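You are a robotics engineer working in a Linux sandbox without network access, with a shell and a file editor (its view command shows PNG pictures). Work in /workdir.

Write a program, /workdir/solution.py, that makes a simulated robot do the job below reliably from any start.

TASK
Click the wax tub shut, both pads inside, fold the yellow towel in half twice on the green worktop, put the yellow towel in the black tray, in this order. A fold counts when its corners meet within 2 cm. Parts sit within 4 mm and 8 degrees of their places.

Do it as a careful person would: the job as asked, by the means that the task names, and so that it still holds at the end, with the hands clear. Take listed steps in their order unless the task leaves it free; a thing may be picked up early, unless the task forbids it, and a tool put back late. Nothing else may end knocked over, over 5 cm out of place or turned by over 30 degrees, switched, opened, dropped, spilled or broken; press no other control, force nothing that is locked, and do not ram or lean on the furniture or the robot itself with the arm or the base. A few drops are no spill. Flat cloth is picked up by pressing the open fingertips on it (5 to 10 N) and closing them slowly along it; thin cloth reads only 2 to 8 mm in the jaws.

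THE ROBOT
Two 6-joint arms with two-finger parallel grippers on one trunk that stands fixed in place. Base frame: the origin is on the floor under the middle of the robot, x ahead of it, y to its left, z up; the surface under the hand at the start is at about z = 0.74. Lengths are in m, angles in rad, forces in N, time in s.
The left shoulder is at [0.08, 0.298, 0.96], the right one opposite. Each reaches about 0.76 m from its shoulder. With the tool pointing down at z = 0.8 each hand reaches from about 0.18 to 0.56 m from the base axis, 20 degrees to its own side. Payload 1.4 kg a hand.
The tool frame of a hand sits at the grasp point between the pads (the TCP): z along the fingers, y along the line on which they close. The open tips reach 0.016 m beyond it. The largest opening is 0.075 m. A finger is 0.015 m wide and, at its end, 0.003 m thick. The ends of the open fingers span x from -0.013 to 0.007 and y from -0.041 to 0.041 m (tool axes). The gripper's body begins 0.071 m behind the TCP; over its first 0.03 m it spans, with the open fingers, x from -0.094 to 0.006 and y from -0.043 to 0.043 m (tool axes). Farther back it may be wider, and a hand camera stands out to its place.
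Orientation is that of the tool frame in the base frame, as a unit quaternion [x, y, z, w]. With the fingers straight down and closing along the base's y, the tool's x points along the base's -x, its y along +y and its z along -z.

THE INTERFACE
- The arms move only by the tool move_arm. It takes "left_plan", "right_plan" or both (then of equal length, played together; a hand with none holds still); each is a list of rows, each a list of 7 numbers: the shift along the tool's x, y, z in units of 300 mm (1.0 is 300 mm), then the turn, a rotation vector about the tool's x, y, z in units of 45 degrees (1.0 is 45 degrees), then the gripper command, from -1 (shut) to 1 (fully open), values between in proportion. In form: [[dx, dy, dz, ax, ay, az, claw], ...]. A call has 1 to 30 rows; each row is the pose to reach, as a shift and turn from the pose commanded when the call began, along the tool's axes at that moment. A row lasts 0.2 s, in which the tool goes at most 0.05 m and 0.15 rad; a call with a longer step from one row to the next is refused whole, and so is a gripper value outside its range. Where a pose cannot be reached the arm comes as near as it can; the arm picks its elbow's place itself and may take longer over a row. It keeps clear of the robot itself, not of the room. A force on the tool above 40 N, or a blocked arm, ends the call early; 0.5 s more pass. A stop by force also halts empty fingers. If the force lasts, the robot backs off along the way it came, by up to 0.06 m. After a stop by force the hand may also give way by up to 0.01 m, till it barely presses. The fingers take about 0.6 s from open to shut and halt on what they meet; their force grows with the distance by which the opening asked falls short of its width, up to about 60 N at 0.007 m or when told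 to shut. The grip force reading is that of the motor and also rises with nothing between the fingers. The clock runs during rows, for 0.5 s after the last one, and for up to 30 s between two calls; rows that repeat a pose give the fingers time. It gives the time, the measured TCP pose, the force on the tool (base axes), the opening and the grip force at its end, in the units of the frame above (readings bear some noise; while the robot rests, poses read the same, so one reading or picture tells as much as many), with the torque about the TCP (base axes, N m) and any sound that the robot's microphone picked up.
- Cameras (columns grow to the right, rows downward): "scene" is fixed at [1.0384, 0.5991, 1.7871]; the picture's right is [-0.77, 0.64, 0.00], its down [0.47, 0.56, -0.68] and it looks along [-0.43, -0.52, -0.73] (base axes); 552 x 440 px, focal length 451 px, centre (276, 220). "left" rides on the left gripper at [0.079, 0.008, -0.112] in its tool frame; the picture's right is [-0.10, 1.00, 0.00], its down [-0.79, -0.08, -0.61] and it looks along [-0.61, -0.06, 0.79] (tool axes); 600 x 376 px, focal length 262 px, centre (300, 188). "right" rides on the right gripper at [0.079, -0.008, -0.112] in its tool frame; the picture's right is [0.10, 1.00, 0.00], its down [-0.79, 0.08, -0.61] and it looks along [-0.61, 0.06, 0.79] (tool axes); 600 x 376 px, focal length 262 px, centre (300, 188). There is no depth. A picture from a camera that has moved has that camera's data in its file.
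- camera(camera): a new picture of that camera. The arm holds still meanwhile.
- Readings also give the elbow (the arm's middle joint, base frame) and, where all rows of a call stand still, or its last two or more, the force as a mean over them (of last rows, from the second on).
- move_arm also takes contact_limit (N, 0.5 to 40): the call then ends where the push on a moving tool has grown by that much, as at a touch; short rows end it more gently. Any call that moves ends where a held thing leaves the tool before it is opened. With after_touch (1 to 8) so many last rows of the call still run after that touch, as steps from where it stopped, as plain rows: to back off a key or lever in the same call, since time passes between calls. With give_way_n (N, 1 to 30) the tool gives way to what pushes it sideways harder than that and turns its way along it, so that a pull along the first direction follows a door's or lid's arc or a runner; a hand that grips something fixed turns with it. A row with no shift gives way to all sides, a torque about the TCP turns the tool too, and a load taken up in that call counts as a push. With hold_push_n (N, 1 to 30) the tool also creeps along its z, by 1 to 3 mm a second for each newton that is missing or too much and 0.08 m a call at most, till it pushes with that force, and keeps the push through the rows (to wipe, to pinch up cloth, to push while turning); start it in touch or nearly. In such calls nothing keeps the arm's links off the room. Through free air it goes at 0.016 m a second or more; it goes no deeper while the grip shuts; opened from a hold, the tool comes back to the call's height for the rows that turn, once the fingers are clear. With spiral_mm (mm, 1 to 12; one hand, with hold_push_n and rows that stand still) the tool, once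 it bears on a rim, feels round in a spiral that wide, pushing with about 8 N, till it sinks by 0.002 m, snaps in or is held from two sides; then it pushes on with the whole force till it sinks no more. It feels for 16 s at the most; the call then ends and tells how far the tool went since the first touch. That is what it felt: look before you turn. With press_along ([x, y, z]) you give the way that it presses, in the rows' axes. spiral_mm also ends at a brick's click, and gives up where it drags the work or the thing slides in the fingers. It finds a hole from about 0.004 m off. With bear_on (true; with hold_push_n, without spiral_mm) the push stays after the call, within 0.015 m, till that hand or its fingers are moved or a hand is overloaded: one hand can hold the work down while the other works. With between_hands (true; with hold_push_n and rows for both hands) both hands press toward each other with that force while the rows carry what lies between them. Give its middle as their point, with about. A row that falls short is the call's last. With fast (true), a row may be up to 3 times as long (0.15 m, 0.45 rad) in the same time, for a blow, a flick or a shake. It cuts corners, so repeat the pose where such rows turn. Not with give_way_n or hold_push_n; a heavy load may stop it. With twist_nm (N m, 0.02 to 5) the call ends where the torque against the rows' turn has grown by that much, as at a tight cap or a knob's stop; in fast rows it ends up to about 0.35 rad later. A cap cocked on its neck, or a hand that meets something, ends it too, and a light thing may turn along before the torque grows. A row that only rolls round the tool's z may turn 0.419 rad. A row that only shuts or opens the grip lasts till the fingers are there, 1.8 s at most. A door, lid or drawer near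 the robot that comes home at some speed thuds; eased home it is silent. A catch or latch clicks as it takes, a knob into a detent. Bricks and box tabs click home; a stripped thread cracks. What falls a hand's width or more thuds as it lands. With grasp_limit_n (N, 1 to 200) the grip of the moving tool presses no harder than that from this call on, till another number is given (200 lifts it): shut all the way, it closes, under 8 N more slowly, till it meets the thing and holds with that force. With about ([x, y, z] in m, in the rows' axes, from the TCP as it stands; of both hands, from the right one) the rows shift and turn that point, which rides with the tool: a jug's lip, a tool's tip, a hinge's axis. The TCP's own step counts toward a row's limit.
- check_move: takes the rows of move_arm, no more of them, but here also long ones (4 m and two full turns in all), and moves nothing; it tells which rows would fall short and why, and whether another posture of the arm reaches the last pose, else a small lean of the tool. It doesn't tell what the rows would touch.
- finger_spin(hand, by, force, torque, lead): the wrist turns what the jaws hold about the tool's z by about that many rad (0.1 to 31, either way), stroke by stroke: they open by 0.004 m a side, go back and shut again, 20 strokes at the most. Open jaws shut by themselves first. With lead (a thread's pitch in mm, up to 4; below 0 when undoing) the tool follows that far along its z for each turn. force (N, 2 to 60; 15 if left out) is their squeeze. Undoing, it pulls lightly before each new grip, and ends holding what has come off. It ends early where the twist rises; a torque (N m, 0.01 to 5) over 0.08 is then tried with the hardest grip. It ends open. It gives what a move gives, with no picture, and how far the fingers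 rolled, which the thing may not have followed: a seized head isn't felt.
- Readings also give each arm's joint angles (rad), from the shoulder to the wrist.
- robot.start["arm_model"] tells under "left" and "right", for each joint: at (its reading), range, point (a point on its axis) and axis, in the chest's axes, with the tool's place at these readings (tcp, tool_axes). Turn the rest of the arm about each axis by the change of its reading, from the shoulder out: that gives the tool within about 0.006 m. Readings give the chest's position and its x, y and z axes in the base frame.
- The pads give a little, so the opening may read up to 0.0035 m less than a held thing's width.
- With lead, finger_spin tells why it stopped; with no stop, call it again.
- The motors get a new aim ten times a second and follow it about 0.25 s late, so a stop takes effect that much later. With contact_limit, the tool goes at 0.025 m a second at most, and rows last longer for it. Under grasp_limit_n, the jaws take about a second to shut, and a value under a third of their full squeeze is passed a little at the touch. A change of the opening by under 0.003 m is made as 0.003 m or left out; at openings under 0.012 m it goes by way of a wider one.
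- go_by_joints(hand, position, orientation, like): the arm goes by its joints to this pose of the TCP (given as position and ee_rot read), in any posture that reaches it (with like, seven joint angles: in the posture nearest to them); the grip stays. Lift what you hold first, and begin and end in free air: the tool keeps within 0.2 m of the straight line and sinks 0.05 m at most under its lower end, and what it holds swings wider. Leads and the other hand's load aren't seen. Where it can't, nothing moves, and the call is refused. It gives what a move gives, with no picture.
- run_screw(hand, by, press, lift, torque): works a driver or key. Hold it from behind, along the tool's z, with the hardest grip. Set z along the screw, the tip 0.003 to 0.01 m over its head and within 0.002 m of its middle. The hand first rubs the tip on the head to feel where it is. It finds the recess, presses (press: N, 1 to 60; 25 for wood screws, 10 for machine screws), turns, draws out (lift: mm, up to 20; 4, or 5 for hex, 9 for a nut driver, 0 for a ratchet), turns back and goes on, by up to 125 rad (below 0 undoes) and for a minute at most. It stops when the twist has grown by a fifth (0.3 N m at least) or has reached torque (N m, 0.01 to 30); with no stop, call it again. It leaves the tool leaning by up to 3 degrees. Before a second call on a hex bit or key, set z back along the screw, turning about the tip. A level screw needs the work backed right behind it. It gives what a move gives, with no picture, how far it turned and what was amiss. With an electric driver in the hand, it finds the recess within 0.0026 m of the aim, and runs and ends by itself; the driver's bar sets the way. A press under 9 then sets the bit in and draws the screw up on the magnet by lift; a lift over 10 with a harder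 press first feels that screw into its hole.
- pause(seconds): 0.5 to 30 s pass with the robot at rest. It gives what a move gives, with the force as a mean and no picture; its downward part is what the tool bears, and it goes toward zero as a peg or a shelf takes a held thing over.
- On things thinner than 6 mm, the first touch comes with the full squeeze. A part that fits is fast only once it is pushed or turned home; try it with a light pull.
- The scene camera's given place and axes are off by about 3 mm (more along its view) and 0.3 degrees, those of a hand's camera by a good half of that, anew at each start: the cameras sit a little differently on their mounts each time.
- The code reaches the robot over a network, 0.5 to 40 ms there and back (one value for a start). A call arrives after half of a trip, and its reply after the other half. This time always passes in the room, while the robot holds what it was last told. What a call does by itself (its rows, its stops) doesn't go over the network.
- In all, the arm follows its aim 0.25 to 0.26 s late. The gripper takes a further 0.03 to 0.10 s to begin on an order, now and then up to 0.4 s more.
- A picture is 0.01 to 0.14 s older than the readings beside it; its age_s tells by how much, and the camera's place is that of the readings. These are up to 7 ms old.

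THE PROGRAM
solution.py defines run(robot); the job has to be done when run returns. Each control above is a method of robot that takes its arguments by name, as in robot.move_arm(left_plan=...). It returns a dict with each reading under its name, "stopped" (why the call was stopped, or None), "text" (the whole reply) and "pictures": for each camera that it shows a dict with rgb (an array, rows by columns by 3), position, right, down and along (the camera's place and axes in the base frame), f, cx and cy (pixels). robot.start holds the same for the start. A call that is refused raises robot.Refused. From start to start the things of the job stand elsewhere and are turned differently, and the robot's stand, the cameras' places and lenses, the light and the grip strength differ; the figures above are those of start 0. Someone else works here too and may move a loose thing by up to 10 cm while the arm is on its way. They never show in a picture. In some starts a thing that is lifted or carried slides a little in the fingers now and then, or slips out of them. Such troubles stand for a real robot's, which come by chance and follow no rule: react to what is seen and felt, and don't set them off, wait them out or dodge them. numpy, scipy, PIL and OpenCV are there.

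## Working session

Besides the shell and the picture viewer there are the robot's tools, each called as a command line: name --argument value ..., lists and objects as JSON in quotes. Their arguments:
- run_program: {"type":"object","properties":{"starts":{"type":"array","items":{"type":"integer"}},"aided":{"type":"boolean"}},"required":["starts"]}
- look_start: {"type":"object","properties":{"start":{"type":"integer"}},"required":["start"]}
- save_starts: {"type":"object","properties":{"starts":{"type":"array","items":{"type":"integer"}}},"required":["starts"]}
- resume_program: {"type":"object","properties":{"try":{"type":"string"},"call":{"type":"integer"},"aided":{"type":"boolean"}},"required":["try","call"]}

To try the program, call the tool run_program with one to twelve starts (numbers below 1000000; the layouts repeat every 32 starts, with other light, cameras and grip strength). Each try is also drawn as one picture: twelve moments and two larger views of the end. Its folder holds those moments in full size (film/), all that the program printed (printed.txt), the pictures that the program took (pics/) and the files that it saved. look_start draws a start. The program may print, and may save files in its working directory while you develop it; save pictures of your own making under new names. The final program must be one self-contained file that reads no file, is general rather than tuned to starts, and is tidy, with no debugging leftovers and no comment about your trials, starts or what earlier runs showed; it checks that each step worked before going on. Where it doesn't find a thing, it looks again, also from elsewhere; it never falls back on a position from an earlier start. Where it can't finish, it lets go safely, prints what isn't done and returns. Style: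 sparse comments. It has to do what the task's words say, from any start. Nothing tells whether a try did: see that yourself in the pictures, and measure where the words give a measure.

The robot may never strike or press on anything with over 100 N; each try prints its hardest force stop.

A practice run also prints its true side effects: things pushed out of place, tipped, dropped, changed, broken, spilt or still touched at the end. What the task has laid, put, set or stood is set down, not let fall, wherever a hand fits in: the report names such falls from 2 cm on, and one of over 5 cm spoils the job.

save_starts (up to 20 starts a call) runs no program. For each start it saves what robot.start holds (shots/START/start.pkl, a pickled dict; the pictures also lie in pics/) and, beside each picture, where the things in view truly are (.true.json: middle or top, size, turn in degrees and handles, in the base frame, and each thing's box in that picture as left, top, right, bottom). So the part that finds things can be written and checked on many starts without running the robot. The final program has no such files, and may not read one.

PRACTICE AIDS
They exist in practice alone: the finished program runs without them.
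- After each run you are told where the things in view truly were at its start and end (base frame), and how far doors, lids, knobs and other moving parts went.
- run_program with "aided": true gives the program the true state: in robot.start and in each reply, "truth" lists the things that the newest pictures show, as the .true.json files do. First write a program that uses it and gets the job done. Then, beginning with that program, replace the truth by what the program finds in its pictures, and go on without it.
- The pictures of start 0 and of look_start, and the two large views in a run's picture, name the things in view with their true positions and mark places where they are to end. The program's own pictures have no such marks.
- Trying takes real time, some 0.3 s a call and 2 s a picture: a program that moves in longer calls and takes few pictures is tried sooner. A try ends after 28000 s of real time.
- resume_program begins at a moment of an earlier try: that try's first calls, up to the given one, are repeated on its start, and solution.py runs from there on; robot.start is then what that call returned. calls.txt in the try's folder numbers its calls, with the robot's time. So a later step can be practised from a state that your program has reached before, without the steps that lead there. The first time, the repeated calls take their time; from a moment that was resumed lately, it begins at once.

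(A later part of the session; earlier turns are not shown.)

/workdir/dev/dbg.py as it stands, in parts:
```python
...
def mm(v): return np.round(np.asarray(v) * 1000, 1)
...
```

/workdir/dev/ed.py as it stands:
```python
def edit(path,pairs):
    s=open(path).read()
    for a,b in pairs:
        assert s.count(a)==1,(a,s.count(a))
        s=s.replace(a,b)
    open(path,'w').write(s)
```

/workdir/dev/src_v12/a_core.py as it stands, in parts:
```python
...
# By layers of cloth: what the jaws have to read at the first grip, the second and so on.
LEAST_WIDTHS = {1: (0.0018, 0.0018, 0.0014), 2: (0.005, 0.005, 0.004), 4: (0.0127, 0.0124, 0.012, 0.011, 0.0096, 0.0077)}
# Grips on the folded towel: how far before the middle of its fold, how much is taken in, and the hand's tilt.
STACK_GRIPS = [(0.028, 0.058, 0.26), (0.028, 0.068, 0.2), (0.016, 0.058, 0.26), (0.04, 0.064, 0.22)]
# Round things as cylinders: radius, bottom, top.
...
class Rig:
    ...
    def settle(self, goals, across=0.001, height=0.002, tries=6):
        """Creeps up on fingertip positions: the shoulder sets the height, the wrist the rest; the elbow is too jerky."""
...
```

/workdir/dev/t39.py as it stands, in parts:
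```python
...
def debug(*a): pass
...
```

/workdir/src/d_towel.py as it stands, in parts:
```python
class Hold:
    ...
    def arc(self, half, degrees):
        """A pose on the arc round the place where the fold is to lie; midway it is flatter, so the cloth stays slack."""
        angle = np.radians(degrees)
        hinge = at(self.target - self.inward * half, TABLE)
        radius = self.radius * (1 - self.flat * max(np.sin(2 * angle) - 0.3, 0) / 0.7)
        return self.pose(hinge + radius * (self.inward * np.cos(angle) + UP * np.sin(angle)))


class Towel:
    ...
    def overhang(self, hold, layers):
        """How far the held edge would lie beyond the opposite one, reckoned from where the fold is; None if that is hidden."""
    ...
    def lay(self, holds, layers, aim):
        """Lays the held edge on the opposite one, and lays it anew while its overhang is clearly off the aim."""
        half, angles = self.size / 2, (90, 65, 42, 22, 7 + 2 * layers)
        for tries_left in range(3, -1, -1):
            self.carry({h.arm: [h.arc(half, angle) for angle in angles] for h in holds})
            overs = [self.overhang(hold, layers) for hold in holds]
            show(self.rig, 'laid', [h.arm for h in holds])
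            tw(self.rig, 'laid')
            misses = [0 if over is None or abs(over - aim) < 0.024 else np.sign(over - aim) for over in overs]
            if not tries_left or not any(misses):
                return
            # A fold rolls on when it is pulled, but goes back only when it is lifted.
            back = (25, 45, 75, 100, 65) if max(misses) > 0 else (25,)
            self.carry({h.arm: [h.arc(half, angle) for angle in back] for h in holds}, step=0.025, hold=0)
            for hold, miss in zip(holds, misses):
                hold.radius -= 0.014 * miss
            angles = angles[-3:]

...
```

```bash
cd /workdir && cat src/e_survey.py src/f_main.py src/g_final.py mk.sh dev/final.py dev/ed.py; cat dev/t50.py; cat dev/t42.py; cat dev/t49.py
```

```text
def survey(rig):
    """Views the worktop from several poses of each hand and calibrates the arms. Returns the views."""
    for _ in range(2):
        scene = rig.look()
        corners = towel_corners(scene)
        if corners is None:
            corners, scene = rig.seek(towel_corners, "towel"), rig.look()
        views = [scene] + [rig.look(arm) for arm in rig.arms]
        for ahead, aside, z, turn in ((0.02, 0.0, 0.97, 0.4), (0.1, 0.03, 0.9, 1.4), (0.0, 0.03, 0.87, -0.1)):
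            goals = {}
            for arm, corner in zip(rig.arms, corners):
                p, R = at(corner + [ahead, arm.side * aside, 0], z), facing(-arm.side * turn)
                p[0] = max(p[0], 0.28)
                while not arm.bend(p, R) and p[0] > 0.28:
                    p = p + 0.02 * unit(at(arm.base - p, 0))
                goals[arm] = [(p, R)]
            rig.move(goals, step=0.04, opening=0.0)
            views += [rig.look(arm) for arm in rig.arms]
        counts = calibrate(rig, views, corners)
        debug('calibrated', counts, [np.degrees(a.offsets).round(1) for a in rig.arms])
        if min(counts) >= 6:
            rig.park([rig.right])
            return views
        rig.park(rig.arms)
    raise Trouble("the cameras don't agree on where things lie")


def run(robot):
    robot = Counted(robot)
    rig = Rig(robot)
    P.update(variant(robot))
    tub = Tub(rig)
    towel = Towel(rig, tub)
    left = ["shutting the tub on both pads", "the first fold", "the second fold", "laying the towel in the tray"]
    try:
        views = survey(rig)
        if not P.get('notub'): tub.close(views)
        left.pop(0)
        for step in (towel.first_fold, towel.second_fold, towel.stow):
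            mark(rig, step.__name__, size=towel.size)
            towel.do(step)
            left.pop(0)
    except (Trouble, Again, robot.Refused) as trouble:
        print(f"Not done: {', '.join(left)} ({trouble}).")
        for release in (tub.set_down if tub.carried else towel.let_go, lambda: rig.park(rig.arms, OPEN)):
            with suppress(Trouble, Again, robot.Refused):
                release()
    save()


def run(robot):
    rig = Rig(robot)
    tub = Tub(rig)
    towel = Towel(rig, tub)
    steps = [("shutting the tub on both pads", lambda: tub.close(survey(rig))),
             ("the first fold", lambda: towel.do(towel.first_fold)),
             ("the second fold", lambda: towel.do(towel.second_fold)),
             ("laying the towel in the tray", lambda: towel.do(towel.stow))]
    try:
        while steps:
            steps[0][1]()
            steps.pop(0)
    except (Trouble, Again, robot.Refused) as trouble:
        print(f"Not done: {', '.join(name for name, _ in steps)} ({trouble}).")
        for release in (tub.set_down if tub.carried else towel.let_go, lambda: rig.park(rig.arms, OPEN)):
            with suppress(Trouble, Again, robot.Refused):
                release()
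#!/bin/sh
cd /workdir; cat src/a_core.py src/b_vision.py dev/dbg.py "$@" > solution.py; python3 -m py_compile solution.py; date
import re, sys
parts = ['a_core', 'b_vision', 'c_tub', 'd_towel', 'e_survey', 'g_final']
text = '\n\n\n'.join(open(f'/workdir/src/{p}.py').read().strip('\n') for p in parts) + '\n'
lines = [l for l in text.split('\n') if not re.match(r'\s*(debug|show|shots|tw)\(', l)]
text = re.sub(r'\n{4,}', '\n\n\n', '\n'.join(lines))
open(sys.argv[1] if len(sys.argv) > 1 else '/workdir/solution.py', 'w').write(text)
def edit(path,pairs):
    s=open(path).read()
    for a,b in pairs:
        assert s.count(a)==1,(a,s.count(a))
        s=s.replace(a,b)
    open(path,'w').write(s)
import sys,glob,re,numpy as np
np.set_printoptions(precision=2,suppress=True,linewidth=250)
X=[];Y=[];N=[]
for d in sorted(sum([glob.glob('/workdir/runs/%s_*'%a) for a in sys.argv[1].split(',')],[])):
    try: T=open(d+'/debug.txt').read()
    except: continue
    if 'MARK stow' not in T: continue
    s=T[T.index('MARK second_fold'):T.index('MARK stow')]
    if len(re.findall('overhang',s))>1: continue
    G=lambda tag:[np.array(eval(x),float) for x in re.findall(r'TOWEL %s (\[\[.*\]\])'%tag,s)]
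    def tips(tag):
        l=re.findall(r' %s \| (.*)'%tag,s)[-1]
        return np.array(re.findall(r'tip \[(.*?)\]',l)[0].split(),float),float(re.findall(r'w ([\d.]+)',l)[0])
    F1,F2,Fa=G('')[0],G('FOLD2')[-1],G('far')[-1]
    l=F1[3,:2]-F1[2,:2]; l/=np.linalg.norm(l); M=np.array([[l[1],-l[0],0],[l[0],l[1],0],[0,0,1]])
    pr,sh,li,la=tips('pressed'),tips('shut'),tips('lift'),tips('laid')
    edge=np.array(re.findall(r'approach right \[.*?\] \[(.*?)\]',s)[-1].split(),float)
    far=np.array(re.findall(r'corner \w+ right \[(.*?)\]',s)[-1].split(),float)
    b=[float(x) for x in re.findall(r'back ([\d.]+)',s)[-2:]]
    pitch=float(re.findall(r'pitch ([\d.]+)',s)[-1]); rad=float((re.findall(r'radius ([\d.]+)',s) or [146])[-1])
    size=float(re.findall(r'size=([\d.]+)',T)[0]) if 'size=' in T else 0
    f=dict(w=li[1],over=float((re.findall(r'overhang right \[(-?\d+)',s) or [15])[-1]),pitch=pitch,rad=rad,b0=b[0],db=b[1]-b[0],lean=float(re.findall(r'lean (-?[\d.]+)',s)[-1]),new=float(int(d[14:17])>=154))
    for k,v in (('pr',M@(pr[0]-edge)),('sh',M@(sh[0]-pr[0])),('la',M@(la[0]-far)+[b[1],0,0])):
        f.update({k+c:x for c,x in zip('xyz',v)})
    f['angle']=np.degrees(np.arcsin(M[1,0])); f['farx']=far[0]/100; f['fary']=far[1]/100
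    f.update({'T'+k:x for k,x in zip(('Ax','Ay','Bx','By'),np.r_[(M@(F1[0]-F1[3]))[:2],(M@(F1[1]-F1[2]))[:2]])})
    f.update({'Tfar'+k:x for k,x in zip('xy',M@(far-Fa[3]))}); f.update({'Tedge'+k:x for k,x in zip('xy',M@(edge-F1[2]))})
    X.append(list(f.values())); Y.append(np.r_[(M@(F2[1]-F2[3]))[:2],(M@(F2[2]-F2[3]))[:2]]); N.append(d)
X,Y=np.array(X),np.array(Y); K=list(f); print(len(X),Y.mean(0),Y.std(0))
C=np.corrcoef(np.c_[X,Y].T)[:len(K),len(K):]
for j,k in enumerate(K): print(k.ljust(7),'%7.1f %5.1f'%(X[:,j].mean(),X[:,j].std()),C[j])
for truth in (0,1):
  for t,name in enumerate(('Bx','By','Cx','Cy')):
    use=[]
    def loo(u):
        A=np.c_[X[:,u],np.ones(len(X))]; H=A@np.linalg.pinv(A); return np.sqrt(np.mean(((Y[:,t]-H@Y[:,t])/(1-np.diag(H)))**2))
    o=[]
    for _ in range(5):
        j=min((j for j in range(len(K)) if j not in use and (truth or K[j][0]!='T')),key=lambda j:loo(use+[j])); use.append(j); o.append(round(loo(use),2))
    print(name,[K[u] for u in use],np.array(o),np.linalg.lstsq(np.c_[X[:,use],np.ones(len(X))],Y[:,t],rcond=None)[0][:-1])
import sys,glob,re,numpy as np
np.set_printoptions(precision=1,suppress=True,linewidth=250)
rows={}
for d in sorted(sum([glob.glob('/workdir/runs/%s_*'%a) for a in sys.argv[1].split(',')],[])):
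    try: T=open(d+'/debug.txt').read()
    except: continue
    G=lambda tag:[np.array(eval(x),float) for x in re.findall(r'TOWEL %s (\[\[.*\]\])'%tag,T)]
    if not (G('FOLD1') and G('FOLD2') and G('STOWED')): continue
    F1,F2,S=G('FOLD1')[-1],G('FOLD2')[-1],G('STOWED')[-1]
    l=F1[3,:2]-F1[2,:2]; l/=np.linalg.norm(l); M=np.array([[l[1],-l[0]],l])
    v=(re.findall(r'VARIANT (.*)',T) or [''])[0]
    pw=lambda C,n=2:max(np.linalg.norm(C[i,:n]-C[j,:n]) for i in range(4) for j in range(i))
    f1=np.r_[M@(F1[0]-F1[3])[:2],M@(F1[1]-F1[2])[:2]]
    r=np.r_[f1,((F2[:3]-F2[3])[:,:2]@M.T).ravel(),(S[:3]-S[3])[:,:2].ravel(),max(np.hypot(*f1[:2]),np.hypot(*f1[2:])),pw(F2),pw(S),pw(F2,3),pw(S,3)]
    rows.setdefault(v if len(sys.argv)>3 else '',[]).append((d[14:],r))
H='Ax1 Ay1 Bx1 By1 Ax2 Ay2 Bx2 By2 Cx2 Cy2 Ax Ay Bx By Cx Cy m1 m2 mS m2_3 mS_3'.split()
print(' '*14+' '.join('%5s'%h for h in H))
for v,L in rows.items():
    R=np.array([r for _,r in L]); print(v,len(R),'over 20:',(R[:,-5:]>20).sum(0))
    for n,r in sorted(L,key=lambda x:-x[1][-3])[:int(sys.argv[2])]: print(n.ljust(14)+' '.join('%5.0f'%x for x in r))
    print('mean'.ljust(14)+' '.join('%5.1f'%x for x in R.mean(0))); print('sd'.ljust(14)+' '.join('%5.1f'%x for x in R.std(0)))
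np.save('/tmp/R.npy',R)
import sys,glob,re,numpy as np
np.set_printoptions(precision=2,suppress=True,linewidth=250)
X=[];Y=[];N=[]
for d in sorted(sum([glob.glob('/workdir/runs/%s_*'%a) for a in sys.argv[1].split(',')],[])):
    try: T=open(d+'/debug.txt').read()
    except: continue
    if 'MARK second_fold' not in T: continue
    s=T[T.index('MARK first_fold'):T.index('MARK second_fold')]
    G=lambda tag:[np.array(eval(x),float) for x in re.findall(r'TOWEL %s (\[\[.*\]\])'%tag,s)]
    if not G('FOLD1'): continue
    def tips(tag):
        l=re.findall(r' %s \| (.*)'%tag,s)[-1]
        return np.array([x.split() for x in re.findall(r'tip \[(.*?)\]',l)],float),[float(x) for x in re.findall(r'w ([\d.]+)',l)],np.array([x.split() for x in re.findall(r'F \[(.*?)\]',l)],float)
    S0,F1=G('')[-1],G('FOLD1')[-1]
    def fr(C):
        l=C[3,:2]-C[2,:2]; l/=np.linalg.norm(l); return np.array([[l[1],-l[0],0],[l[0],l[1],0],[0,0,1]])
    M0,M=fr(S0),fr(F1)
    pr,sh,li,la=tips('pressed'),tips('shut'),tips('lift'),tips('laid')
    edge=np.array([re.findall(r'approach %s \[.*?\] \[(.*?)\]'%h,s)[-1].split() for h in ('left','right')],float)
    far=np.array([re.findall(r'corner \w+ %s \[(.*?)\]'%h,s)[-1].split() for h in ('left','right')],float)
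    o=[float((re.findall(r'overhang %s \[(-?\d+)'%h,s) or [2])[-1]) for h in ('left','right')]
    f={}
    for i,h in enumerate('lr'):
        f.update({h+'w':li[1][i],h+'thin':float(li[1][i]<2.95),h+'over':o[i]})
        for k,v in (('pr',M0@(pr[0][i]-edge[i])),('sh',M0@(sh[0][i]-pr[0][i])),('la',M@(la[0][i]-far[i]))):
            f.update({h+k+c:x for c,x in zip('xyz',v)})
    f['angle']=np.degrees(np.arcsin(M[1,0])); f['farx']=far[1,0]; f['fary']=far[1,1]; f['span']=np.linalg.norm(far[0]-far[1]); f['near']=np.linalg.norm(edge[0]-edge[1]); f['hands']=np.linalg.norm(la[0][0]-la[0][1])
    X.append(list(f.values())); Y.append(np.r_[(M@(F1[0]-F1[3]))[:2],(M@(F1[1]-F1[2]))[:2]]); N.append(d)
X,Y=np.array(X),np.array(Y); K=list(f); print(len(X),Y.mean(0),Y.std(0))
C=np.corrcoef(np.c_[X,Y].T)[:len(K),len(K):]
for j,k in enumerate(K): print(k.ljust(7),'%7.1f %5.1f'%(X[:,j].mean(),X[:,j].std()),C[j])
for t,name in enumerate(('Ax','Ay','Bx','By')):
    use=[]
    def loo(u):
        A=np.c_[X[:,u],np.ones(len(X))]; H=A@np.linalg.pinv(A); return np.sqrt(np.mean(((Y[:,t]-H@Y[:,t])/(1-np.diag(H)))**2))
    for _ in range(4):
        j=min((j for j in range(len(K)) if j not in use),key=lambda j:loo(use+[j])); use.append(j)
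        print(name,[K[u] for u in use],round(loo(use),2),np.linalg.lstsq(np.c_[X[:,use],np.ones(len(X))],Y[:,t],rcond=None)[0][:-1])
```

```bash
cd /workdir && cat src/c_tub.py
```

```text
def hand_points():
    """A rough shell of the fingers, open and gripping, the gripper's body and the camera, from the fingertips in tool axes."""
    points = [(x, side * (opening / 2 + y), -0.076 * t)
              for opening in (OPEN, 0.04) for t in np.linspace(0, 1, 8) for side in (-1, 1)
              for x, y in ((0.008 - 0.016 * t, 0.0), (-0.012 - 0.06 * t, 0.0), (-0.03 * t, 0.004 + 0.036 * t))]
    points += [(x, y, -0.087) for x in (-0.096, -0.06, -0.03, 0.004) for y in (-0.06, -0.03, 0, 0.03, 0.06)]
    points += [(0.077 + x, y, -0.128 + z) for x in (-0.02, 0.02) for y in (-0.025, 0, 0.025) for z in (-0.02, 0.02)]
    return np.array(points)


def clearance(p, R, things):
    """The least distance between the hand and round things, given as (kind, foot)."""
    points = p + hand_points() @ R.T
    least = 1.0
    for kind, foot in things:
        radius, _, top = SHAPES[kind][0]
        across = np.linalg.norm(points[:, :2] - foot[:2], axis=1) - radius - 0.002
        least = min(least, np.maximum(across, points[:, 2] - foot[2] - top - 0.004).min())
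    return least


def lookout(p, R, tilt):
    """Where a hand has to be for its camera to see a place past what it carries."""
    return at(p, CARRY) + np.cross(R[:, 1], UP) * np.clip(0.03 - 0.09 * tilt, 0, 0.04)


def hides(view, tub, foot):
    """Whether a place is seen within the tub's outline, as its label and contents are."""
    u, v = view.pixel(foot + UP * 0.008).round().astype(int)
    mask = silhouette(view, "tub", tub)
    return 0 <= v < mask.shape[0] and 0 <= u < mask.shape[1] and bool(mask[v, u])


class Tub:
    """The left hand puts the pads into the tub and presses the lid on."""

    TILTS = np.radians([0, 5, -5, 10, -10, 15, -15, 20, -20, 25, -25, 30, 35, 40, 45, 48])

    def __init__(self, rig):
        self.rig, self.arm = rig, rig.left
        self.things = []
        self.tilt = 0.0
        self.level, self.pads = TABLE, 0
        self.carried = None

    def others(self, foot):
        return [(kind, other) for kind, other in self.things if norm(other[:2] - foot[:2]) > 0.02]

    def known(self, kind):
        return [foot for name, foot in self.things if name == kind]

    def note(self, view, kinds=KINDS):
        """Updates the list of things by a view; what it should show but doesn't is struck off."""
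        for kind in kinds:
            feet = find_round(view, kind, self.level if view.arm else TABLE)
            if kind != "tub":
                feet = [foot for foot in feet if not any(hides(view, tub, foot) for tub in self.known("tub"))]
            for foot in self.known(kind):
                gone = view.bare(silhouette(view, kind, foot)) > 0.6
                if not gone and all(norm(foot - new) > 0.035 for new in feet):
                    feet.append(foot)
            self.things = [item for item in self.things if item[0] != kind]
            self.things += [(kind, foot) for foot in feet[:2 if kind == "pad" else 1]]

    def look(self, arm=None):
        view = self.rig.look(arm)
        self.note(view, [kind for kind in KINDS[::-1] if not (self.carried and self.carried[0] == kind)])
        return view

    def posture(self, p, tilts):
        """The cost, tilt and orientation of the best way to hold the hand at p and above it: upright, clear and unstretched."""
        options, arm, others = [], self.arm, self.others(p)
        above = at(p, max(CARRY, p[2] + 0.04))
        for turn in np.radians([0, 20, -20, 40, -40, 60, -60, 80, -80, 100, -100]):
            for tilt in tilts:
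                R = facing(arm.bearing(p) + turn, tilt)
                room = min(clearance(p, R, others), 0.015)
                if room > -0.004 and (p - 0.13 * R[:, 2])[0] > 0.23:
                    cost = 0.002 * abs(turn) + 0.0005 * norm(rotvec(arm.R.T @ R)) + 0.02 * abs(tilt) - room
                    options.append((cost, tilt, R, False))
        while options:
            options.sort(key=lambda option: -option[0])
            cost, tilt, R, rated = options.pop()
            if not rated:
                bend = arm.bend(above, R)
                least = min(bend, arm.bend(lookout(p, R, tilt), R)) if p[2] > TABLE + RIM / 2 else bend
                options += [(cost + 0.035 * max(0.95 - least, 0), tilt, R, True)] if bend else []
            elif self.rig.allows(arm, [(above, R), (p, R)]):
                return cost, tilt, R
        return None

    def travel(self, p, R, **options):
        arm = self.arm
        high = max(CARRY, p[2])
        path = [(at(arm.p, high), arm.R)] if arm.p[2] < high - 0.015 else []
        if norm(rotvec(arm.R.T @ R)) > 2.3:
            # The short way round might lead past the wrist's stop.
            midway = at(arm.p + p + 0.3 * (arm.base - p), 2 * high) / 2
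            path.append((midway, facing(arm.bearing(midway), self.tilt)))
        return self.rig.move({arm: path + [(at(p, high), R)] + ([(p, R)] if p[2] < high else [])}, **options)

    def nearest(self, kind, p):
        """The nearest thing of a kind; if none is known, it is sought from several places."""
        for place in (None, (0.3, 0.3), (0.42, 0.15), (0.38, 0.48), (0.26, 0.1), (0.26, 0.5), (0.47, 0.3)):
            if self.known(kind):
                return min(self.known(kind), key=lambda foot: norm(foot[:2] - p[:2]))
            if place:
                self.travel(at(place, 0.95), facing(self.arm.bearing(place), 0.3 * (place[0] > 0.35)))
                self.look(self.arm)
            self.look()
        raise Trouble(f"the {kind} can't be found")

    def hover(self, kind, foot, tilts):
        """Goes above a thing, following it if it is moved. Returns its foot, the hand's orientation and the view."""
        rig, arm = self.rig, self.arm
        for _ in range(8):
            top = foot + UP * RIM * (kind == "tub")
            best = self.posture(top, tilts) or (not self.carried and self.posture(top, self.TILTS))
            if not best:
                raise Again(f"the {kind} is out of reach")
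            _, self.tilt, R = best
            p = at(foot, CARRY)
            if self.carried:
                beyond = lookout(p, R, self.tilt)
                p = next((q for q in (beyond, (p + beyond) / 2) if rig.allows(arm, [(q, R)])), p)
            self.travel(p, R, opening=arm.opening if self.carried else OPEN)
            view = self.look(arm)
            if self.carried:
                self.held(view)
            now, share = fit_round(view, kind, foot, height=1e-4 if self.carried else 0.004, reach=14)
            if share > 0.25 and norm(now[:2] - foot[:2]) < 0.012:
                return now, R, view
            debug('hover', kind, mm(foot), mm(now), round(share, 2))
            if share < 0.5:
                self.look()
                now = at(self.nearest(kind, foot), foot[2])
            foot = now
        raise Again(f"the {kind} isn't where it was seen")

    def held(self, view, least=0.62):
        """Where the carried thing's foot lies; it may have slid in the jaws."""
        arm = self.arm
        kind, offset, frame = self.carried
        if abs(arm.width - 2 * SHAPES[kind][0][0]) < 0.005:
            for reach in (4, 14):
                foot, share = fit_round(view, kind, arm.p + arm.R @ offset, arm.R @ frame, 0.004, reach, close=True)
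                debug('held', kind, mm(foot), round(share, 2), mm(arm.R.T @ (foot - arm.p)), true_foot(self.rig, kind, foot))
                if share > least:
                    self.carried = (kind, arm.R.T @ (foot - arm.p), frame)
                    return foot
        raise Again(f"the {kind} has slipped")

    def pick(self, kind, foot, tilts):
        """Feels for the worktop round a thing, rises a little and takes it."""
        rig, arm = self.rig, self.arm
        foot, R, _ = self.hover(kind, foot, tilts)
        # A tilted finger's lowest corner lies beside its middle.
        lowest = UP * 0.005 * abs(np.sin(self.tilt))
        for height, step, slack in ((0.036, 0.03, 0.02), (0.026, 0.004, 0.005)):
            if clearance(foot, R, self.others(foot)) < -0.006:
                raise Again("something is in the way")
            rig.move({arm: [(foot + UP * height + lowest, R)]}, step=step)
            now, share = fit_round(self.look(arm), kind, foot, height=0.004, reach=12)
            debug('pick', kind, mm(foot), mm(now), round(share, 2), true_foot(rig, kind, now), 'tilt', self.tilt)
            if share < 0.3 or norm(now[:2] - foot[:2]) > slack:
                raise Again(f"the {kind} has moved")
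            foot = now
        rig.move({arm: [(foot - UP * 0.004 + lowest, R)]}, step=0.006)
        floor = arm.p[2] - lowest[2]
        show(rig, 'floor %.1f' % mm(floor - foot[2]))
        if floor > foot[2] + 0.012:
            raise Again("a finger has landed on something")
        floor = min(floor, foot[2] + 0.007)
        grasp = at(foot, floor + GRIP_HEIGHT[kind]) + lowest * (kind == "lid")
        rig.move({arm: [(grasp, R)]}, step=0.004)
        rig.settle({arm: grasp}, across=0.002, height=0.0018)
        show(rig, 'settled %s' % mm(arm.p - grasp))
        self.carried = (kind, arm.R.T @ (at(foot, foot[2]) - arm.p), arm.R.T)
        rig.grip([arm], 0.0, grasp_limit_n=SQUEEZE[kind])
        self.things = self.others(foot)
        rig.move({arm: [(arm.p + UP * 0.025, R)]}, step=0.012)
        self.held(rig.look(arm))

    def let_go(self, opening=OPEN):
        arm = self.arm
        self.rig.grip([arm], opening, rows=1)
        self.carried = None
        if arm.p[2] < CARRY:
            self.rig.move({arm: [(at(arm.p, max(CARRY, arm.p[2] + 0.03)), arm.R)]}, step=0.015)

    def set_down(self):
        """Puts what the hand still holds on a bare place that it can reach at any tilt."""
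        rig, arm = self.rig, self.arm
        if not self.carried or arm.width < 0.01 or rig.snapped:
            return self.let_go()
        scene = self.look()
        green = scene.mask("green")
        ring = np.array([way(a) * r for a in np.arange(12) * np.pi / 6 for r in (0.015, 0.045)])
        places = [np.array([x, y, self.level]) for x in np.arange(0.3, 0.53, 0.025) for y in np.arange(0.1, 0.56, 0.025)]
        for place in sorted(places, key=lambda p: norm(p[:2] - (0.38, 0.33))):
            u, v = np.clip(scene.pixel(place + ring).round().astype(int), 0, np.array(green.shape[::-1]) - 1).T
            if green[v, u].all() and all(norm(place - foot) > 0.085 for _, foot in self.things):
                best = self.posture(place, [self.tilt])
                if best and not self.travel(place + UP * 0.03, best[2]):
                    low = place - UP * (best[2] @ self.carried[1])[2]
                    rig.move({arm: [(low - UP * 0.002, best[2])]}, step=0.006)
                    if arm.p[2] < low[2] + 0.013:
                        self.things.append((self.carried[0], place))
                        return self.let_go()
        raise Trouble("there is no bare place to set a thing down")

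    def fetch(self, kind):
        """Takes a thing at a tilt that also suits the tub; if there is none, it is moved to a better place first."""
        mouth = self.nearest("tub", self.arm.p) + UP * RIM
        foot = self.nearest(kind, mouth)
        options = []
        for tilt in self.TILTS[(np.abs(self.TILTS - self.tilt) < np.radians(16)) & (self.TILTS >= min(self.tilt, -0.1))]:
            both = [self.posture(p, [tilt]) for p in (foot, mouth)]
            if all(both):
                options.append((both[0][0] + both[1][0], tilt))
        if options:
            return self.pick(kind, foot, [min(options)[1]])
        self.pick(kind, foot, self.TILTS)
        raise Again(f"the {kind} needs another grip")

    def inspect(self):
        """Looks at the tub with the empty hand and presses down what isn't home. Returns how many of its three parts are."""
        rig, arm = self.rig, self.arm
        for pressed in range(4):
            tub, R, view = self.hover("tub", self.nearest("tub", arm.p), self.TILTS)
            lid, share = fit_round(view, "lid", at(tub, self.level + LID_SEAT), height=0.004, reach=12, close=True)
            lidded = self.pads == 2 and share > 0.6
            debug('shut', mm(lid - at(tub, self.level)), round(share, 2), true_foot(self.rig, 'lid', tub))
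            if lidded and (rig.snapped or pressed) and abs(lid[2] - self.level - LID_SEAT) < 0.006:
                return 3
            if not lidded:
                if self.pads:
                    # Pads near the rim blur its outline, so its height is taken from before.
                    tub = fit_round(view, "tub", at(tub, self.level))[0]
                tub, share = fit_round(view, "mouth", tub, height=0.001 if self.pads else 0.004, reach=5)
                top, fit = filling(view, tub)
                debug('inspect', mm(tub), round(share, 2), true_foot(rig, 'tub', tub), mm(top), round(fit, 2), [t['foot_top_z'] + [t['tilt']] for t in truth(rig, 'wax pad')])
                if share > 0.5 and fit > 0.85 and (pressed or top < 0.053 or (share > 0.7 and top < 0.068)):
                    self.level = tub[2] if share > 0.85 else self.level
                    self.pads = int(top > 0.03) + int(top > 0.053)
                    return self.pads
            top = at(lid if lidded else tub, self.level + RIM)
            rig.move({arm: [(top + UP * 0.025, R)]}, opening=0.0, hold=3)
            rig.move({arm: [(top - UP * 0.008 * (not lidded), R)]}, step=0.006)
            if lidded:
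                self.press()
            self.let_go(0.0)
        raise Trouble("something is stuck in the tub's mouth")

    def enter(self, depth):
        """Lowers the carried thing onto the tub, to a depth below the rim. Returns how deep it has got."""
        rig, arm = self.rig, self.arm
        for _ in range(5):
            tub, R, view = self.hover("tub", at(self.nearest("tub", arm.p), self.level), [self.tilt])
            mouth, share = fit_round(view, "mouth", tub, height=0.002, reach=6)
            mouth = mouth if share > 0.4 else tub
            tub = fit_round(view, "tub", mouth, reach=4)[0]
            debug('align', mm(tub), mm(mouth), round(share, 2), true_foot(rig, 'tub', tub), 'tilt', self.tilt)
            mouth = mouth + UP * (RIM + 0.001)
            above = mouth + UP * 0.016 - R @ self.carried[1]
            rig.move({arm: [(above + UP * 0.008, R), (above, R)]}, step=0.012)
            view = rig.look(arm)
            self.held(view)
            now, share = fit_round(view, "tub", tub, reach=6)
            debug('align2', mm(now), round(share, 2), true_foot(rig, 'tub', tub))
            if share > 0.2 and norm(now - tub) < (0.009 if share > 0.28 else 0.004):
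                mouth += now - tub
                break
            if view.bare(silhouette(view, "tub", tub)) < 0.03:
                break
            self.look(arm)
        else:
            raise Again("the tub keeps moving")
        rig.settle({arm: mouth + UP * 0.006 - arm.R @ self.carried[1]}, across=0.003, height=0.0025)
        for _ in range(2):
            # The shoulder alone does the lowering, on an arc that is aimed at the mouth.
            arc = arm.fk(arm.q)[2][:3, 1]
            gap = (arm.p + arm.R @ self.carried[1] - mouth)[2]
            rig.settle({arm: mouth + arc * gap / arc[2] - arm.R @ self.carried[1]}, across=0.0006, height=0.01, tries=4)
        rig.creep({arm: arm.motor + np.eye(6)[1] * ((gap + 0.003) / -arc[2] + arm.lag(arm.q))})
        rig.settle({arm: mouth - UP * depth - arm.R @ self.carried[1]}, across=0.002, height=0.002, tries=3)
        show(rig, 'entered')
        # The rim now hides part of its outline.
        return (mouth - self.held(rig.look(arm), 0.42))[2]

    def insert_pad(self):
        for _ in range(3):
            if self.enter(0.006) > 0.0015:
                return self.let_go(0.056)
        raise Again("the pad doesn't go in")

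    def press(self):
        """Presses harder and harder till the lid snaps."""
        rig, arm = self.rig, self.arm
        for force in (8, 14, 20, 26, 32):
            if not rig.snapped:
                rig.play({arm: [(rig.bearing_on(arm, -force * UP), 0.0)] * 2})
                show(rig, 'press %d' % force)
        rig.play({arm: [(arm.motor, 0.0)] * 2})

    def cap(self):
        """A lid that meets the rim turns askew in the jaws: it is pressed straight if partly in, else gripped anew."""
        if self.enter(0.01) > 0.004:
            self.press()
        if not self.rig.snapped:
            raise Again("the lid doesn't snap on")
        self.let_go()

    def close(self, views):
        for view in views:
            if view.arm is not self.rig.right:
                self.note(view, KINDS[::-1])
        why = ""
        for _ in range(14):
            try:
                parts = self.inspect()
                if parts == 3:
                    return
                self.rig.snapped = False
                if parts < 2:
                    self.fetch("pad")
                    self.insert_pad()
                else:
                    self.fetch("lid")
                    self.cap()
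            except Again as again:
                why = str(again)
                debug('AGAIN', why)
                self.set_down()
                self.look()
        raise Trouble(why)
```

```bash
cd /workdir && diff -r src dev/src_v12; ls dev/src_v12; sed -i "s/if 'MARK stow' not in T: continue/if 'MARK stow' not in T or 'MARK second_fold' not in T: continue/" dev/t50.py; ls runs | sed 's/_.*//' | uniq -c | tail -25 | tr '\n' ' '; python3 dev/t50.py 141,142,143,145,146,148,150,151,152,153,154,155,156,157
```

```text
diff -r src/d_towel.py dev/src_v12/d_towel.py
84c84
<             rig.play({arm: [(rig.bearing_on(arm, -(P.get('press', 7) if holds[0].opening > 0.05 else 7) * UP), arm.opening)] * 2 for arm in arms})
---
>             rig.play({arm: [(rig.bearing_on(arm, -7 * UP), arm.opening)] * 2 for arm in arms})
119d118
<         widths = P.get('least', widths) if layers == 4 else widths
276c275
<         hold.tilt, hold.target, hold.radius, hold.flat = 0.0, target, 0.146 + 0.01 * hold.pitch, 0.1
---
>         hold.tilt, hold.target, hold.radius, hold.flat = 0.0, target, 0.145 + 0.01 * hold.pitch, 0.1
301d299
<         nearer, bite, tilt = P.get('grip', (nearer, bite, tilt))
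a_core.py
b_vision.py
c_tub.py
d_towel.py
e_survey.py
f_lid.py
f_main.py
f_near.py
f_stow.py
f_stroke.py
f_tub.py
g_final.py
      1 133      12 134      12 135       3 136      12 137       6 138       4 139      12 140       1 141       6 142      12 143      12 144       3 145      10 146      12 147       4 148      12 149       1 150       1 151       1 152       1 153      12 154      12 155      12 156      12 157 56 [-3.26  3.88 -4.2  -3.29] [5.46 3.98 3.73 4.84]
w           6.6   0.7 [-0.22 -0.15  0.13 -0.42]
over       15.1   5.7 [ 0.2  -0.06  0.15 -0.01]
pitch       7.3   6.9 [ 0.38  0.09  0.19 -0.04]
rad       146.8   1.5 [0.32 0.28 0.19 0.12]
b0         84.9   2.2 [-0.37 -0.08  0.22 -0.28]
db          5.3   3.3 [-0.03  0.26  0.09  0.35]
lean      -10.2   0.9 [0.3  0.22 0.01 0.2 ]
new         0.9   0.3 [ 0.22 -0.24  0.18 -0.13]
prx        -3.2   1.0 [-0.21 -0.11 -0.04 -0.05]
pry        17.1   1.9 [-0.37 -0.33 -0.01 -0.22]
prz        -5.6   1.3 [-0.25 -0.15 -0.09 -0.12]
shx        -0.9   1.8 [ 0.48  0.09  0.29 -0.09]
shy         7.8   2.1 [0.15 0.22 0.03 0.08]
shz         2.5   1.3 [-0.22  0.02  0.01 -0.19]
lax        -1.6   1.6 [0.38 0.09 0.46 0.09]
lay       -37.0   2.8 [0.57 0.39 0.39 0.27]
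laz        18.4   1.2 [ 0.14  0.23  0.2  -0.07]
angle      -7.7   4.3 [0.21 0.45 0.08 0.15]
farx        5.2   0.1 [-0.14 -0.32  0.13 -0.38]
fary        0.2   0.6 [0.46 0.19 0.15 0.04]
TAx        -3.8   4.2 [ 0.34  0.03  0.24 -0.07]
TAy         0.7   2.1 [ 0.42  0.37 -0.17  0.54]
TBx         2.1   5.0 [ 0.73  0.28 -0.17  0.43]
TBy        13.5   3.3 [ 0.07 -0.24 -0.29  0.23]
Tfarx       3.9   4.1 [0.15 0.3  0.24 0.41]
Tfary       3.8   2.5 [ 0.35  0.55 -0.15  0.73]
Tedgex    -83.4   4.9 [ 0.41  0.36 -0.47  0.6 ]
Tedgey      1.2   1.8 [ 0.06  0.26 -0.02  0.02]
Bx ['lay', 'shx', 'lax', 'b0', 'lean'] [4.62 4.43 4.28 4.05 3.92] [ 0.31  0.84  1.53 -0.91  1.68]
By ['angle', 'lay', 'db', 'new', 'prx'] [3.67 3.52 3.4  3.36 3.35] [ 0.31  0.45  0.34 -1.97 -0.59]
Cx ['lax', 'lay', 'w', 'b0', 'shz'] [3.45 3.32 3.12 3.06 2.99] [ 0.69  0.75  1.62  0.65 -0.6 ]
Cy ['w', 'db', 'farx', 'pry', 'b0'] [4.55 4.32 4.11 3.91 3.85] [ -1.44   0.68 -10.21  -0.7   -0.49]
Bx ['TBx', 'lay', 'TAx', 'lax', 'new'] [3.89 3.44 3.16 3.02 2.97] [0.59 0.62 0.3  0.74 1.86]
By ['Tfary', 'TBy', 'new', 'rad', 'db'] [3.45 3.14 2.91 2.78 2.71] [ 1.   -0.42 -3.18  0.67  0.23]
Cx ['Tedgex', 'lay', 'lax', 'shz', 'new'] [3.44 2.8  2.43 2.28 2.16] [-0.53  0.62  0.94 -0.68  2.36]
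Cy ['Tfary', 'w', 'Tfarx', 'Tedgex', 'new'] [3.41 3.07 2.77 2.69 2.59] [ 1.12 -1.48  0.3   0.21 -2.42]
```

```bash
cd /workdir && cat dev/dbg.py
```

```text
import pickle, time
np.set_printoptions(precision=4, suppress=True, linewidth=200)
LOG = []
RIG = []
def mm(v): return np.round(np.asarray(v) * 1000, 1)
def debug(*a):
    with open('debug.txt', 'a') as f: print('%6.1f' % (RIG[0].reply['clock'] if RIG else 0), *a, file=f)
_take, _look, _play = Rig.take, Rig.look, Rig.play
def take(self, reply):
    RIG[:] = [self]
    _take(self, reply)
    self.truth = reply.get('truth')
    LOG.append(('move', {k: v for k, v in reply.items() if k != 'pictures'}))
    if reply['stopped']: debug('STOP', reply['stopped'])
    extra = [l for l in reply['text'].split('\n') if not l.startswith(('left_', 'right_', 'clock', 'chest', 'left joints', 'right joints', 'stopped', 'stops so far'))]
    if extra: debug('TEXT', extra)
def play(self, plans, **o):
    q0 = {a.name: a.motor for a in plans}
    r = _play(self, plans, **o)
    LOG.append(('play', {a.name: dict(q0=q0[a.name], cmd=np.array([x[0] for x in p]), q=a.motor, force=a.force) for a, p in plans.items()}, r))
    return r
def look(self, arm=None):
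    name = arm.name if arm else 'scene'
    if arm and not self.rested:
        self.take(self.robot.pause(seconds=0.7)); self.rested = True
    r = self.robot.camera(camera=name)
    if 'heard' in r.get('text', ''): debug('CAMTEXT', r['text'])
    self.truth = r.get('truth')
    v = View(r['pictures'][name], arm, self.scene_fix)
    LOG.append(('pic', name, r['pictures'][name], dict(p=v.p, R=v.R, hand=arm and (arm.p, arm.R, arm.width), fix=[(a.offsets, a.shift) for a in self.arms], scene_fix=self.scene_fix), r.get('truth'), self.reply['clock']))
    return v
Rig.take, Rig.look, Rig.play = take, look, play
def truth(rig, name):
    return [t for t in getattr(rig, 'truth', None) or [] if t['name'] == name]
def true_foot(rig, kind, near):
    T = truth(rig, {'pad': 'wax pad', 'tub': 'wax tub', 'lid': 'tub lid'}[kind])
    if not T: return ''
    t = min(T, key=lambda t: norm(np.array(t['centre']) - near))
    return 'TRUE %s tilt %s' % (mm([*t['centre'][:2], t['foot_top_z'][0]]), t['tilt'])
def show(rig, tag='', arms=None):
    s = tag
    for a in arms or rig.arms[:1]:
        s += ' | %s tip %s F %s w %.1f g %.0f' % (a.name[0], mm(a.p), a.force.round(1), a.width * 1000, rig.reply[a.name + '_grip_force'])
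    debug(s)
def tw(rig, tag=''):
    t = truth(rig, 'yellow towel')
    if t:
        C = np.array(t[0]['own_corners']); debug('   TOWEL', tag, (C * 1000).round().astype(int).tolist(), t[0]['top_z'], t[0]['lies_open']); return C
def save():
    pickle.dump(LOG, open('log.pkl', 'wb'))

LAYOUTS = [[0.304, 0.104, 0.693, -0.206], [0.344, 0.162, 0.754, -0.119], [0.322, 0.102, 0.712, -0.206], [0.281, -0.003, 0.699, -0.273], [0.281, 0.003, 0.673, -0.303], [0.25, 0.155, 0.652, -0.137], [0.381, 0.1, 0.781, -0.196], [0.272, 0.014, 0.674, -0.278], [0.32, 0.005, 0.708, -0.306], [0.3, 0.155, 0.704, -0.135], [0.315, 0.097, 0.684, -0.236], [0.306, 0.124, 0.7, -0.179], [0.289, 0.209, 0.671, -0.109], [0.38, 0.248, 0.725, -0.111], [0.256, 0.057, 0.663, -0.228], [0.287, -0.008, 0.699, -0.286], [0.258, 0.206, 0.635, -0.119], [0.351, 0.201, 0.728, -0.124], [0.271, 0.052, 0.661, -0.257], [0.394, 0.059, 0.796, -0.234], [0.264, 0.123, 0.653, -0.187], [0.256, 0.098, 0.659, -0.193], [0.233, 0.148, 0.631, -0.151], [0.313, 0.134, 0.731, -0.135], [0.25, 0.113, 0.647, -0.186], [0.319, 0.12, 0.715, -0.181], [0.254, 0.202, 0.652, -0.095], [0.297, -0.015, 0.724, -0.269], [0.223, 0.053, 0.649, -0.204], [0.27, 0.229, 0.666, -0.072], [0.264, 0.147, 0.664, -0.148], [0.361, 0.144, 0.757, -0.157]]
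def which(robot):
    C = towel_corners(View(robot.start['pictures']['scene']))
    return int(np.argmin(np.linalg.norm(np.array(LAYOUTS) - np.r_[C[0, :2], C[2, :2]], axis=1)))
class Counted:
    def __init__(self, robot, n=0): self.r, self.n, self.start, self.Refused = robot, n, robot.start, robot.Refused
    def __getattr__(self, name):
        def call(**k):
            self.n += name != 'check_move'
            return getattr(self.r, name)(**k)
        return call
def mark(rig, name, **state):
    robot, rig.robot = rig.robot, None
    pickle.dump(dict(n=robot.n, rig={k: v for k, v in rig.__dict__.items() if k not in ('left', 'right', 'arms')}, arms=[a.__dict__ for a in rig.arms], state=state), open('state_%s.pkl' % name, 'wb'))
    rig.robot = robot
    debug('MARK', name, robot.n)
def restore(robot, path):
    S = pickle.load(open(path, 'rb'))
    rig = Rig.__new__(Rig); rig.__dict__.update(S['rig'])
    rig.arms = rig.left, rig.right = Arm.__new__(Arm), Arm.__new__(Arm)
    for a, d in zip(rig.arms, S['arms']): a.__dict__.update(d)
    rig.robot = Counted(robot, S['n']); RIG[:] = [rig]
    return rig, S['state']
def shots(rig, tag, arms=None, scene=True):
    show(rig, tag, arms or rig.arms)
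    for a in arms or rig.arms: rig.look(a)
    if scene: rig.look()
    return tw(rig, tag)
P = {}
def variant(robot=None, key=None):
    D = eval(open('/workdir/dev/variants.txt').read())
    v = dict(D.get('all', {}), **D.get(which(robot) if key is None else key, {}))
    debug('VARIANT', v)
    return v
def restore_any(robot):
    import glob
    for path in sorted(glob.glob('/workdir/runs/*/state_*.pkl'))[::-1]:
        r = pickle.load(open(path, 'rb'))['rig']['reply']
        if abs(r['clock'] - robot.start['clock']) < 0.35 and norm(np.array(r['right_position']) - robot.start['right_position']) < 0.002:
            rig, state = restore(robot, path)
            debug('RESTORED', path)
            return rig, path
    raise RuntimeError('no state')
```

```bash
cd /workdir && cp dev/src_v12/d_towel.py src/d_towel.py && python3 - <<'E'
exec(open('dev/ed.py').read())
edit('src/a_core.py',[("4: (0.0127, 0.0124, 0.012, 0.011, 0.0096, 0.0077)}","4: (0.0114, 0.0112, 0.011, 0.0104, 0.0096, 0.0077)}"),
("STACK_GRIPS = [(0.028, 0.058, 0.26), (0.028, 0.068, 0.2), (0.016, 0.058, 0.26), (0.04, 0.064, 0.22)]","STACK_GRIPS = [(0.028, 0.068, 0.22), (0.028, 0.068, 0.26), (0.016, 0.068, 0.22), (0.04, 0.064, 0.24)]")])
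edit('src/d_towel.py',[("""            overs = [self.overhang(hold, layers) for hold in holds]
""","""            debug('miss', [mm(h.arm.p - h.arc(half, angles[-1])[0]).tolist() for h in holds])
            self.rig.settle({h.arm: h.arc(half, angles[-1])[0] for h in holds}, height=0.006, tries=3)
            debug('left', [mm(h.arm.p - h.arc(half, angles[-1])[0]).tolist() for h in holds])
            overs = [self.overhang(hold, layers) for hold in holds]
""")])
E
echo "{'all': dict(notub=1)}" > dev/variants.txt; ./mk.sh src/c_tub.py src/d_towel.py src/e_survey.py src/f_main.py; python3 dev/t42.py 154,155,156,157 4 v
```

```text
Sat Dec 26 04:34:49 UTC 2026
                Ax1   Ay1   Bx1   By1   Ax2   Ay2   Bx2   By2   Cx2   Cy2    Ax    Ay    Bx    By    Cx    Cy    m1    m2    mS  m2_3  mS_3
{'notub': 1} 12 over 20: [2 0 1 7 7]
154_start571     -7    -3    -3    18    -6    -2   -10    -3    -7    -6    -2    -2    -6    -8     2   -24    18    11    24    20    31
154_start573     -4     0     3    13    -4     1     2    -5    -2    -8    -3     2     4    -3     7   -12    13     9    17    20    20
154_start577     -1    -1     1    15    -1    -1    -6    -5    -1   -15     1    -3     3    -3     7   -15    15    15    17    27    26
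154_start575     -3    -2    -4    11    -3    -1   -10     4    -2    -8    -1     0    -6     6     1    -8    12    13    16    19    19
mean           -3.7   0.1   1.5  13.7  -3.2   0.5  -3.4   1.0  -4.7  -5.8  -2.0   0.4  -1.6   1.9   2.8  -9.9  14.6  11.1  14.8  21.3  21.6
sd              2.7   2.4   4.9   4.0   2.5   2.4   4.8   4.4   4.0   5.4   1.5   1.8   4.7   4.5   3.9   5.3   4.2   2.7   3.5   2.5   3.6
{'notub': 1, 'grip': (0.028, 0.058, 0.17), 'least': (0.008, 0.0077)} 12 over 20: [3 1 0 7 5]
155_start571    -24     3    -9    12   -21     1   -16     1    -5    -8    -9    -3   -11     4     4    -9    24    21    20    22    21
155_start412     -1     1     1     9     2     1     1     9    -1    -3    -1   -11     1    -2     4   -18     9    12    18    19    24
155_start553     -4     2    10    18    -4     3     5     5    -4     1    -4    -4     5    -3     6   -16    20    10    17    19    25
155_start429     -2     1     5    10    -1     0     4     4    -1    -7    -1     0     4     7     7    -8    11    12    15    20    21
mean           -4.8   1.4   2.8  13.3  -3.8   1.4  -2.6   4.7  -4.2  -2.9  -3.8  -3.0  -0.8   3.8   3.2  -8.5  15.2  11.4  14.3  20.3  20.1
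sd              6.0   1.5   5.4   3.3   5.5   1.7   6.7   2.2   3.2   4.2   2.6   4.9   4.2   4.3   2.2   5.4   5.0   3.3   2.9   1.6   2.4
{'notub': 1, 'grip': (0.028, 0.068, 0.22), 'least': (0.008, 0.0077)} 12 over 20: [1 0 0 6 3]
156_start429     -4    -1    -2    11    -3    -1    -9     6    -6    -5    -1     0    -5     9     4    -7    11    11    18    20    20
156_start1056     0     1    -2     9     2     1    -5     5     0    -7     1     1    -5     7     3    -8     9    13    17    18    19
156_start413     -6     4    10    15    -5     5    11     8     3     4    -5     5     8    15     9     4    18    17    17    17    17
156_start571     -5    -3    -5    16    -6    -2    -6    -0     0    -7    -5    -1    -5     2     6   -10    17     9    16    19    21
mean           -2.8   0.9   1.7  13.6  -2.0   1.2  -2.3   4.2  -2.3  -2.7  -1.2   1.5  -0.5   8.0   4.8  -4.3  14.5  11.1  14.8  20.6  19.2
sd              2.9   2.2   4.8   2.9   3.4   2.4   5.5   4.4   3.4   5.7   2.7   1.7   4.4   3.8   3.0   4.8   3.4   2.4   2.3   3.0   1.4
{'notub': 1, 'grip': (0.028, 0.064, 0.24), 'least': (0.008, 0.0077)} 12 over 20: [2 0 1 7 4]
157_start571     -7    -1    -5    15    -6    -0   -12    -4    -7    -5    -5   -10   -11   -14    -8   -22    16    12    23    19    29
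157_start429     -5    -2    -0    10    -5    -2    -9     6    -3    -4    -4    -6    -3     1     7   -14    10    12    18    20    24
157_start413     -3     1     4    12    -4     1     4    10     2     3    -3     3     3    15     8     2    12    11    15    17    17
157_start566     -3     2     5    13     0     3    -2     8    -5     4    -1     5    -1    15     0     8    14     9    15    22    19
mean           -3.4   0.7   3.7  14.0  -2.5   1.1  -2.8   4.1  -4.6  -2.7  -2.3   0.8  -1.5   6.2   1.9  -5.5  15.2  10.7  14.8  21.3  20.2
sd              3.0   2.0   5.2   3.3   3.0   2.0   4.6   3.9   3.9   4.1   2.1   4.1   3.4   7.3   4.2   7.6   4.1   1.8   3.1   2.7   3.3
```

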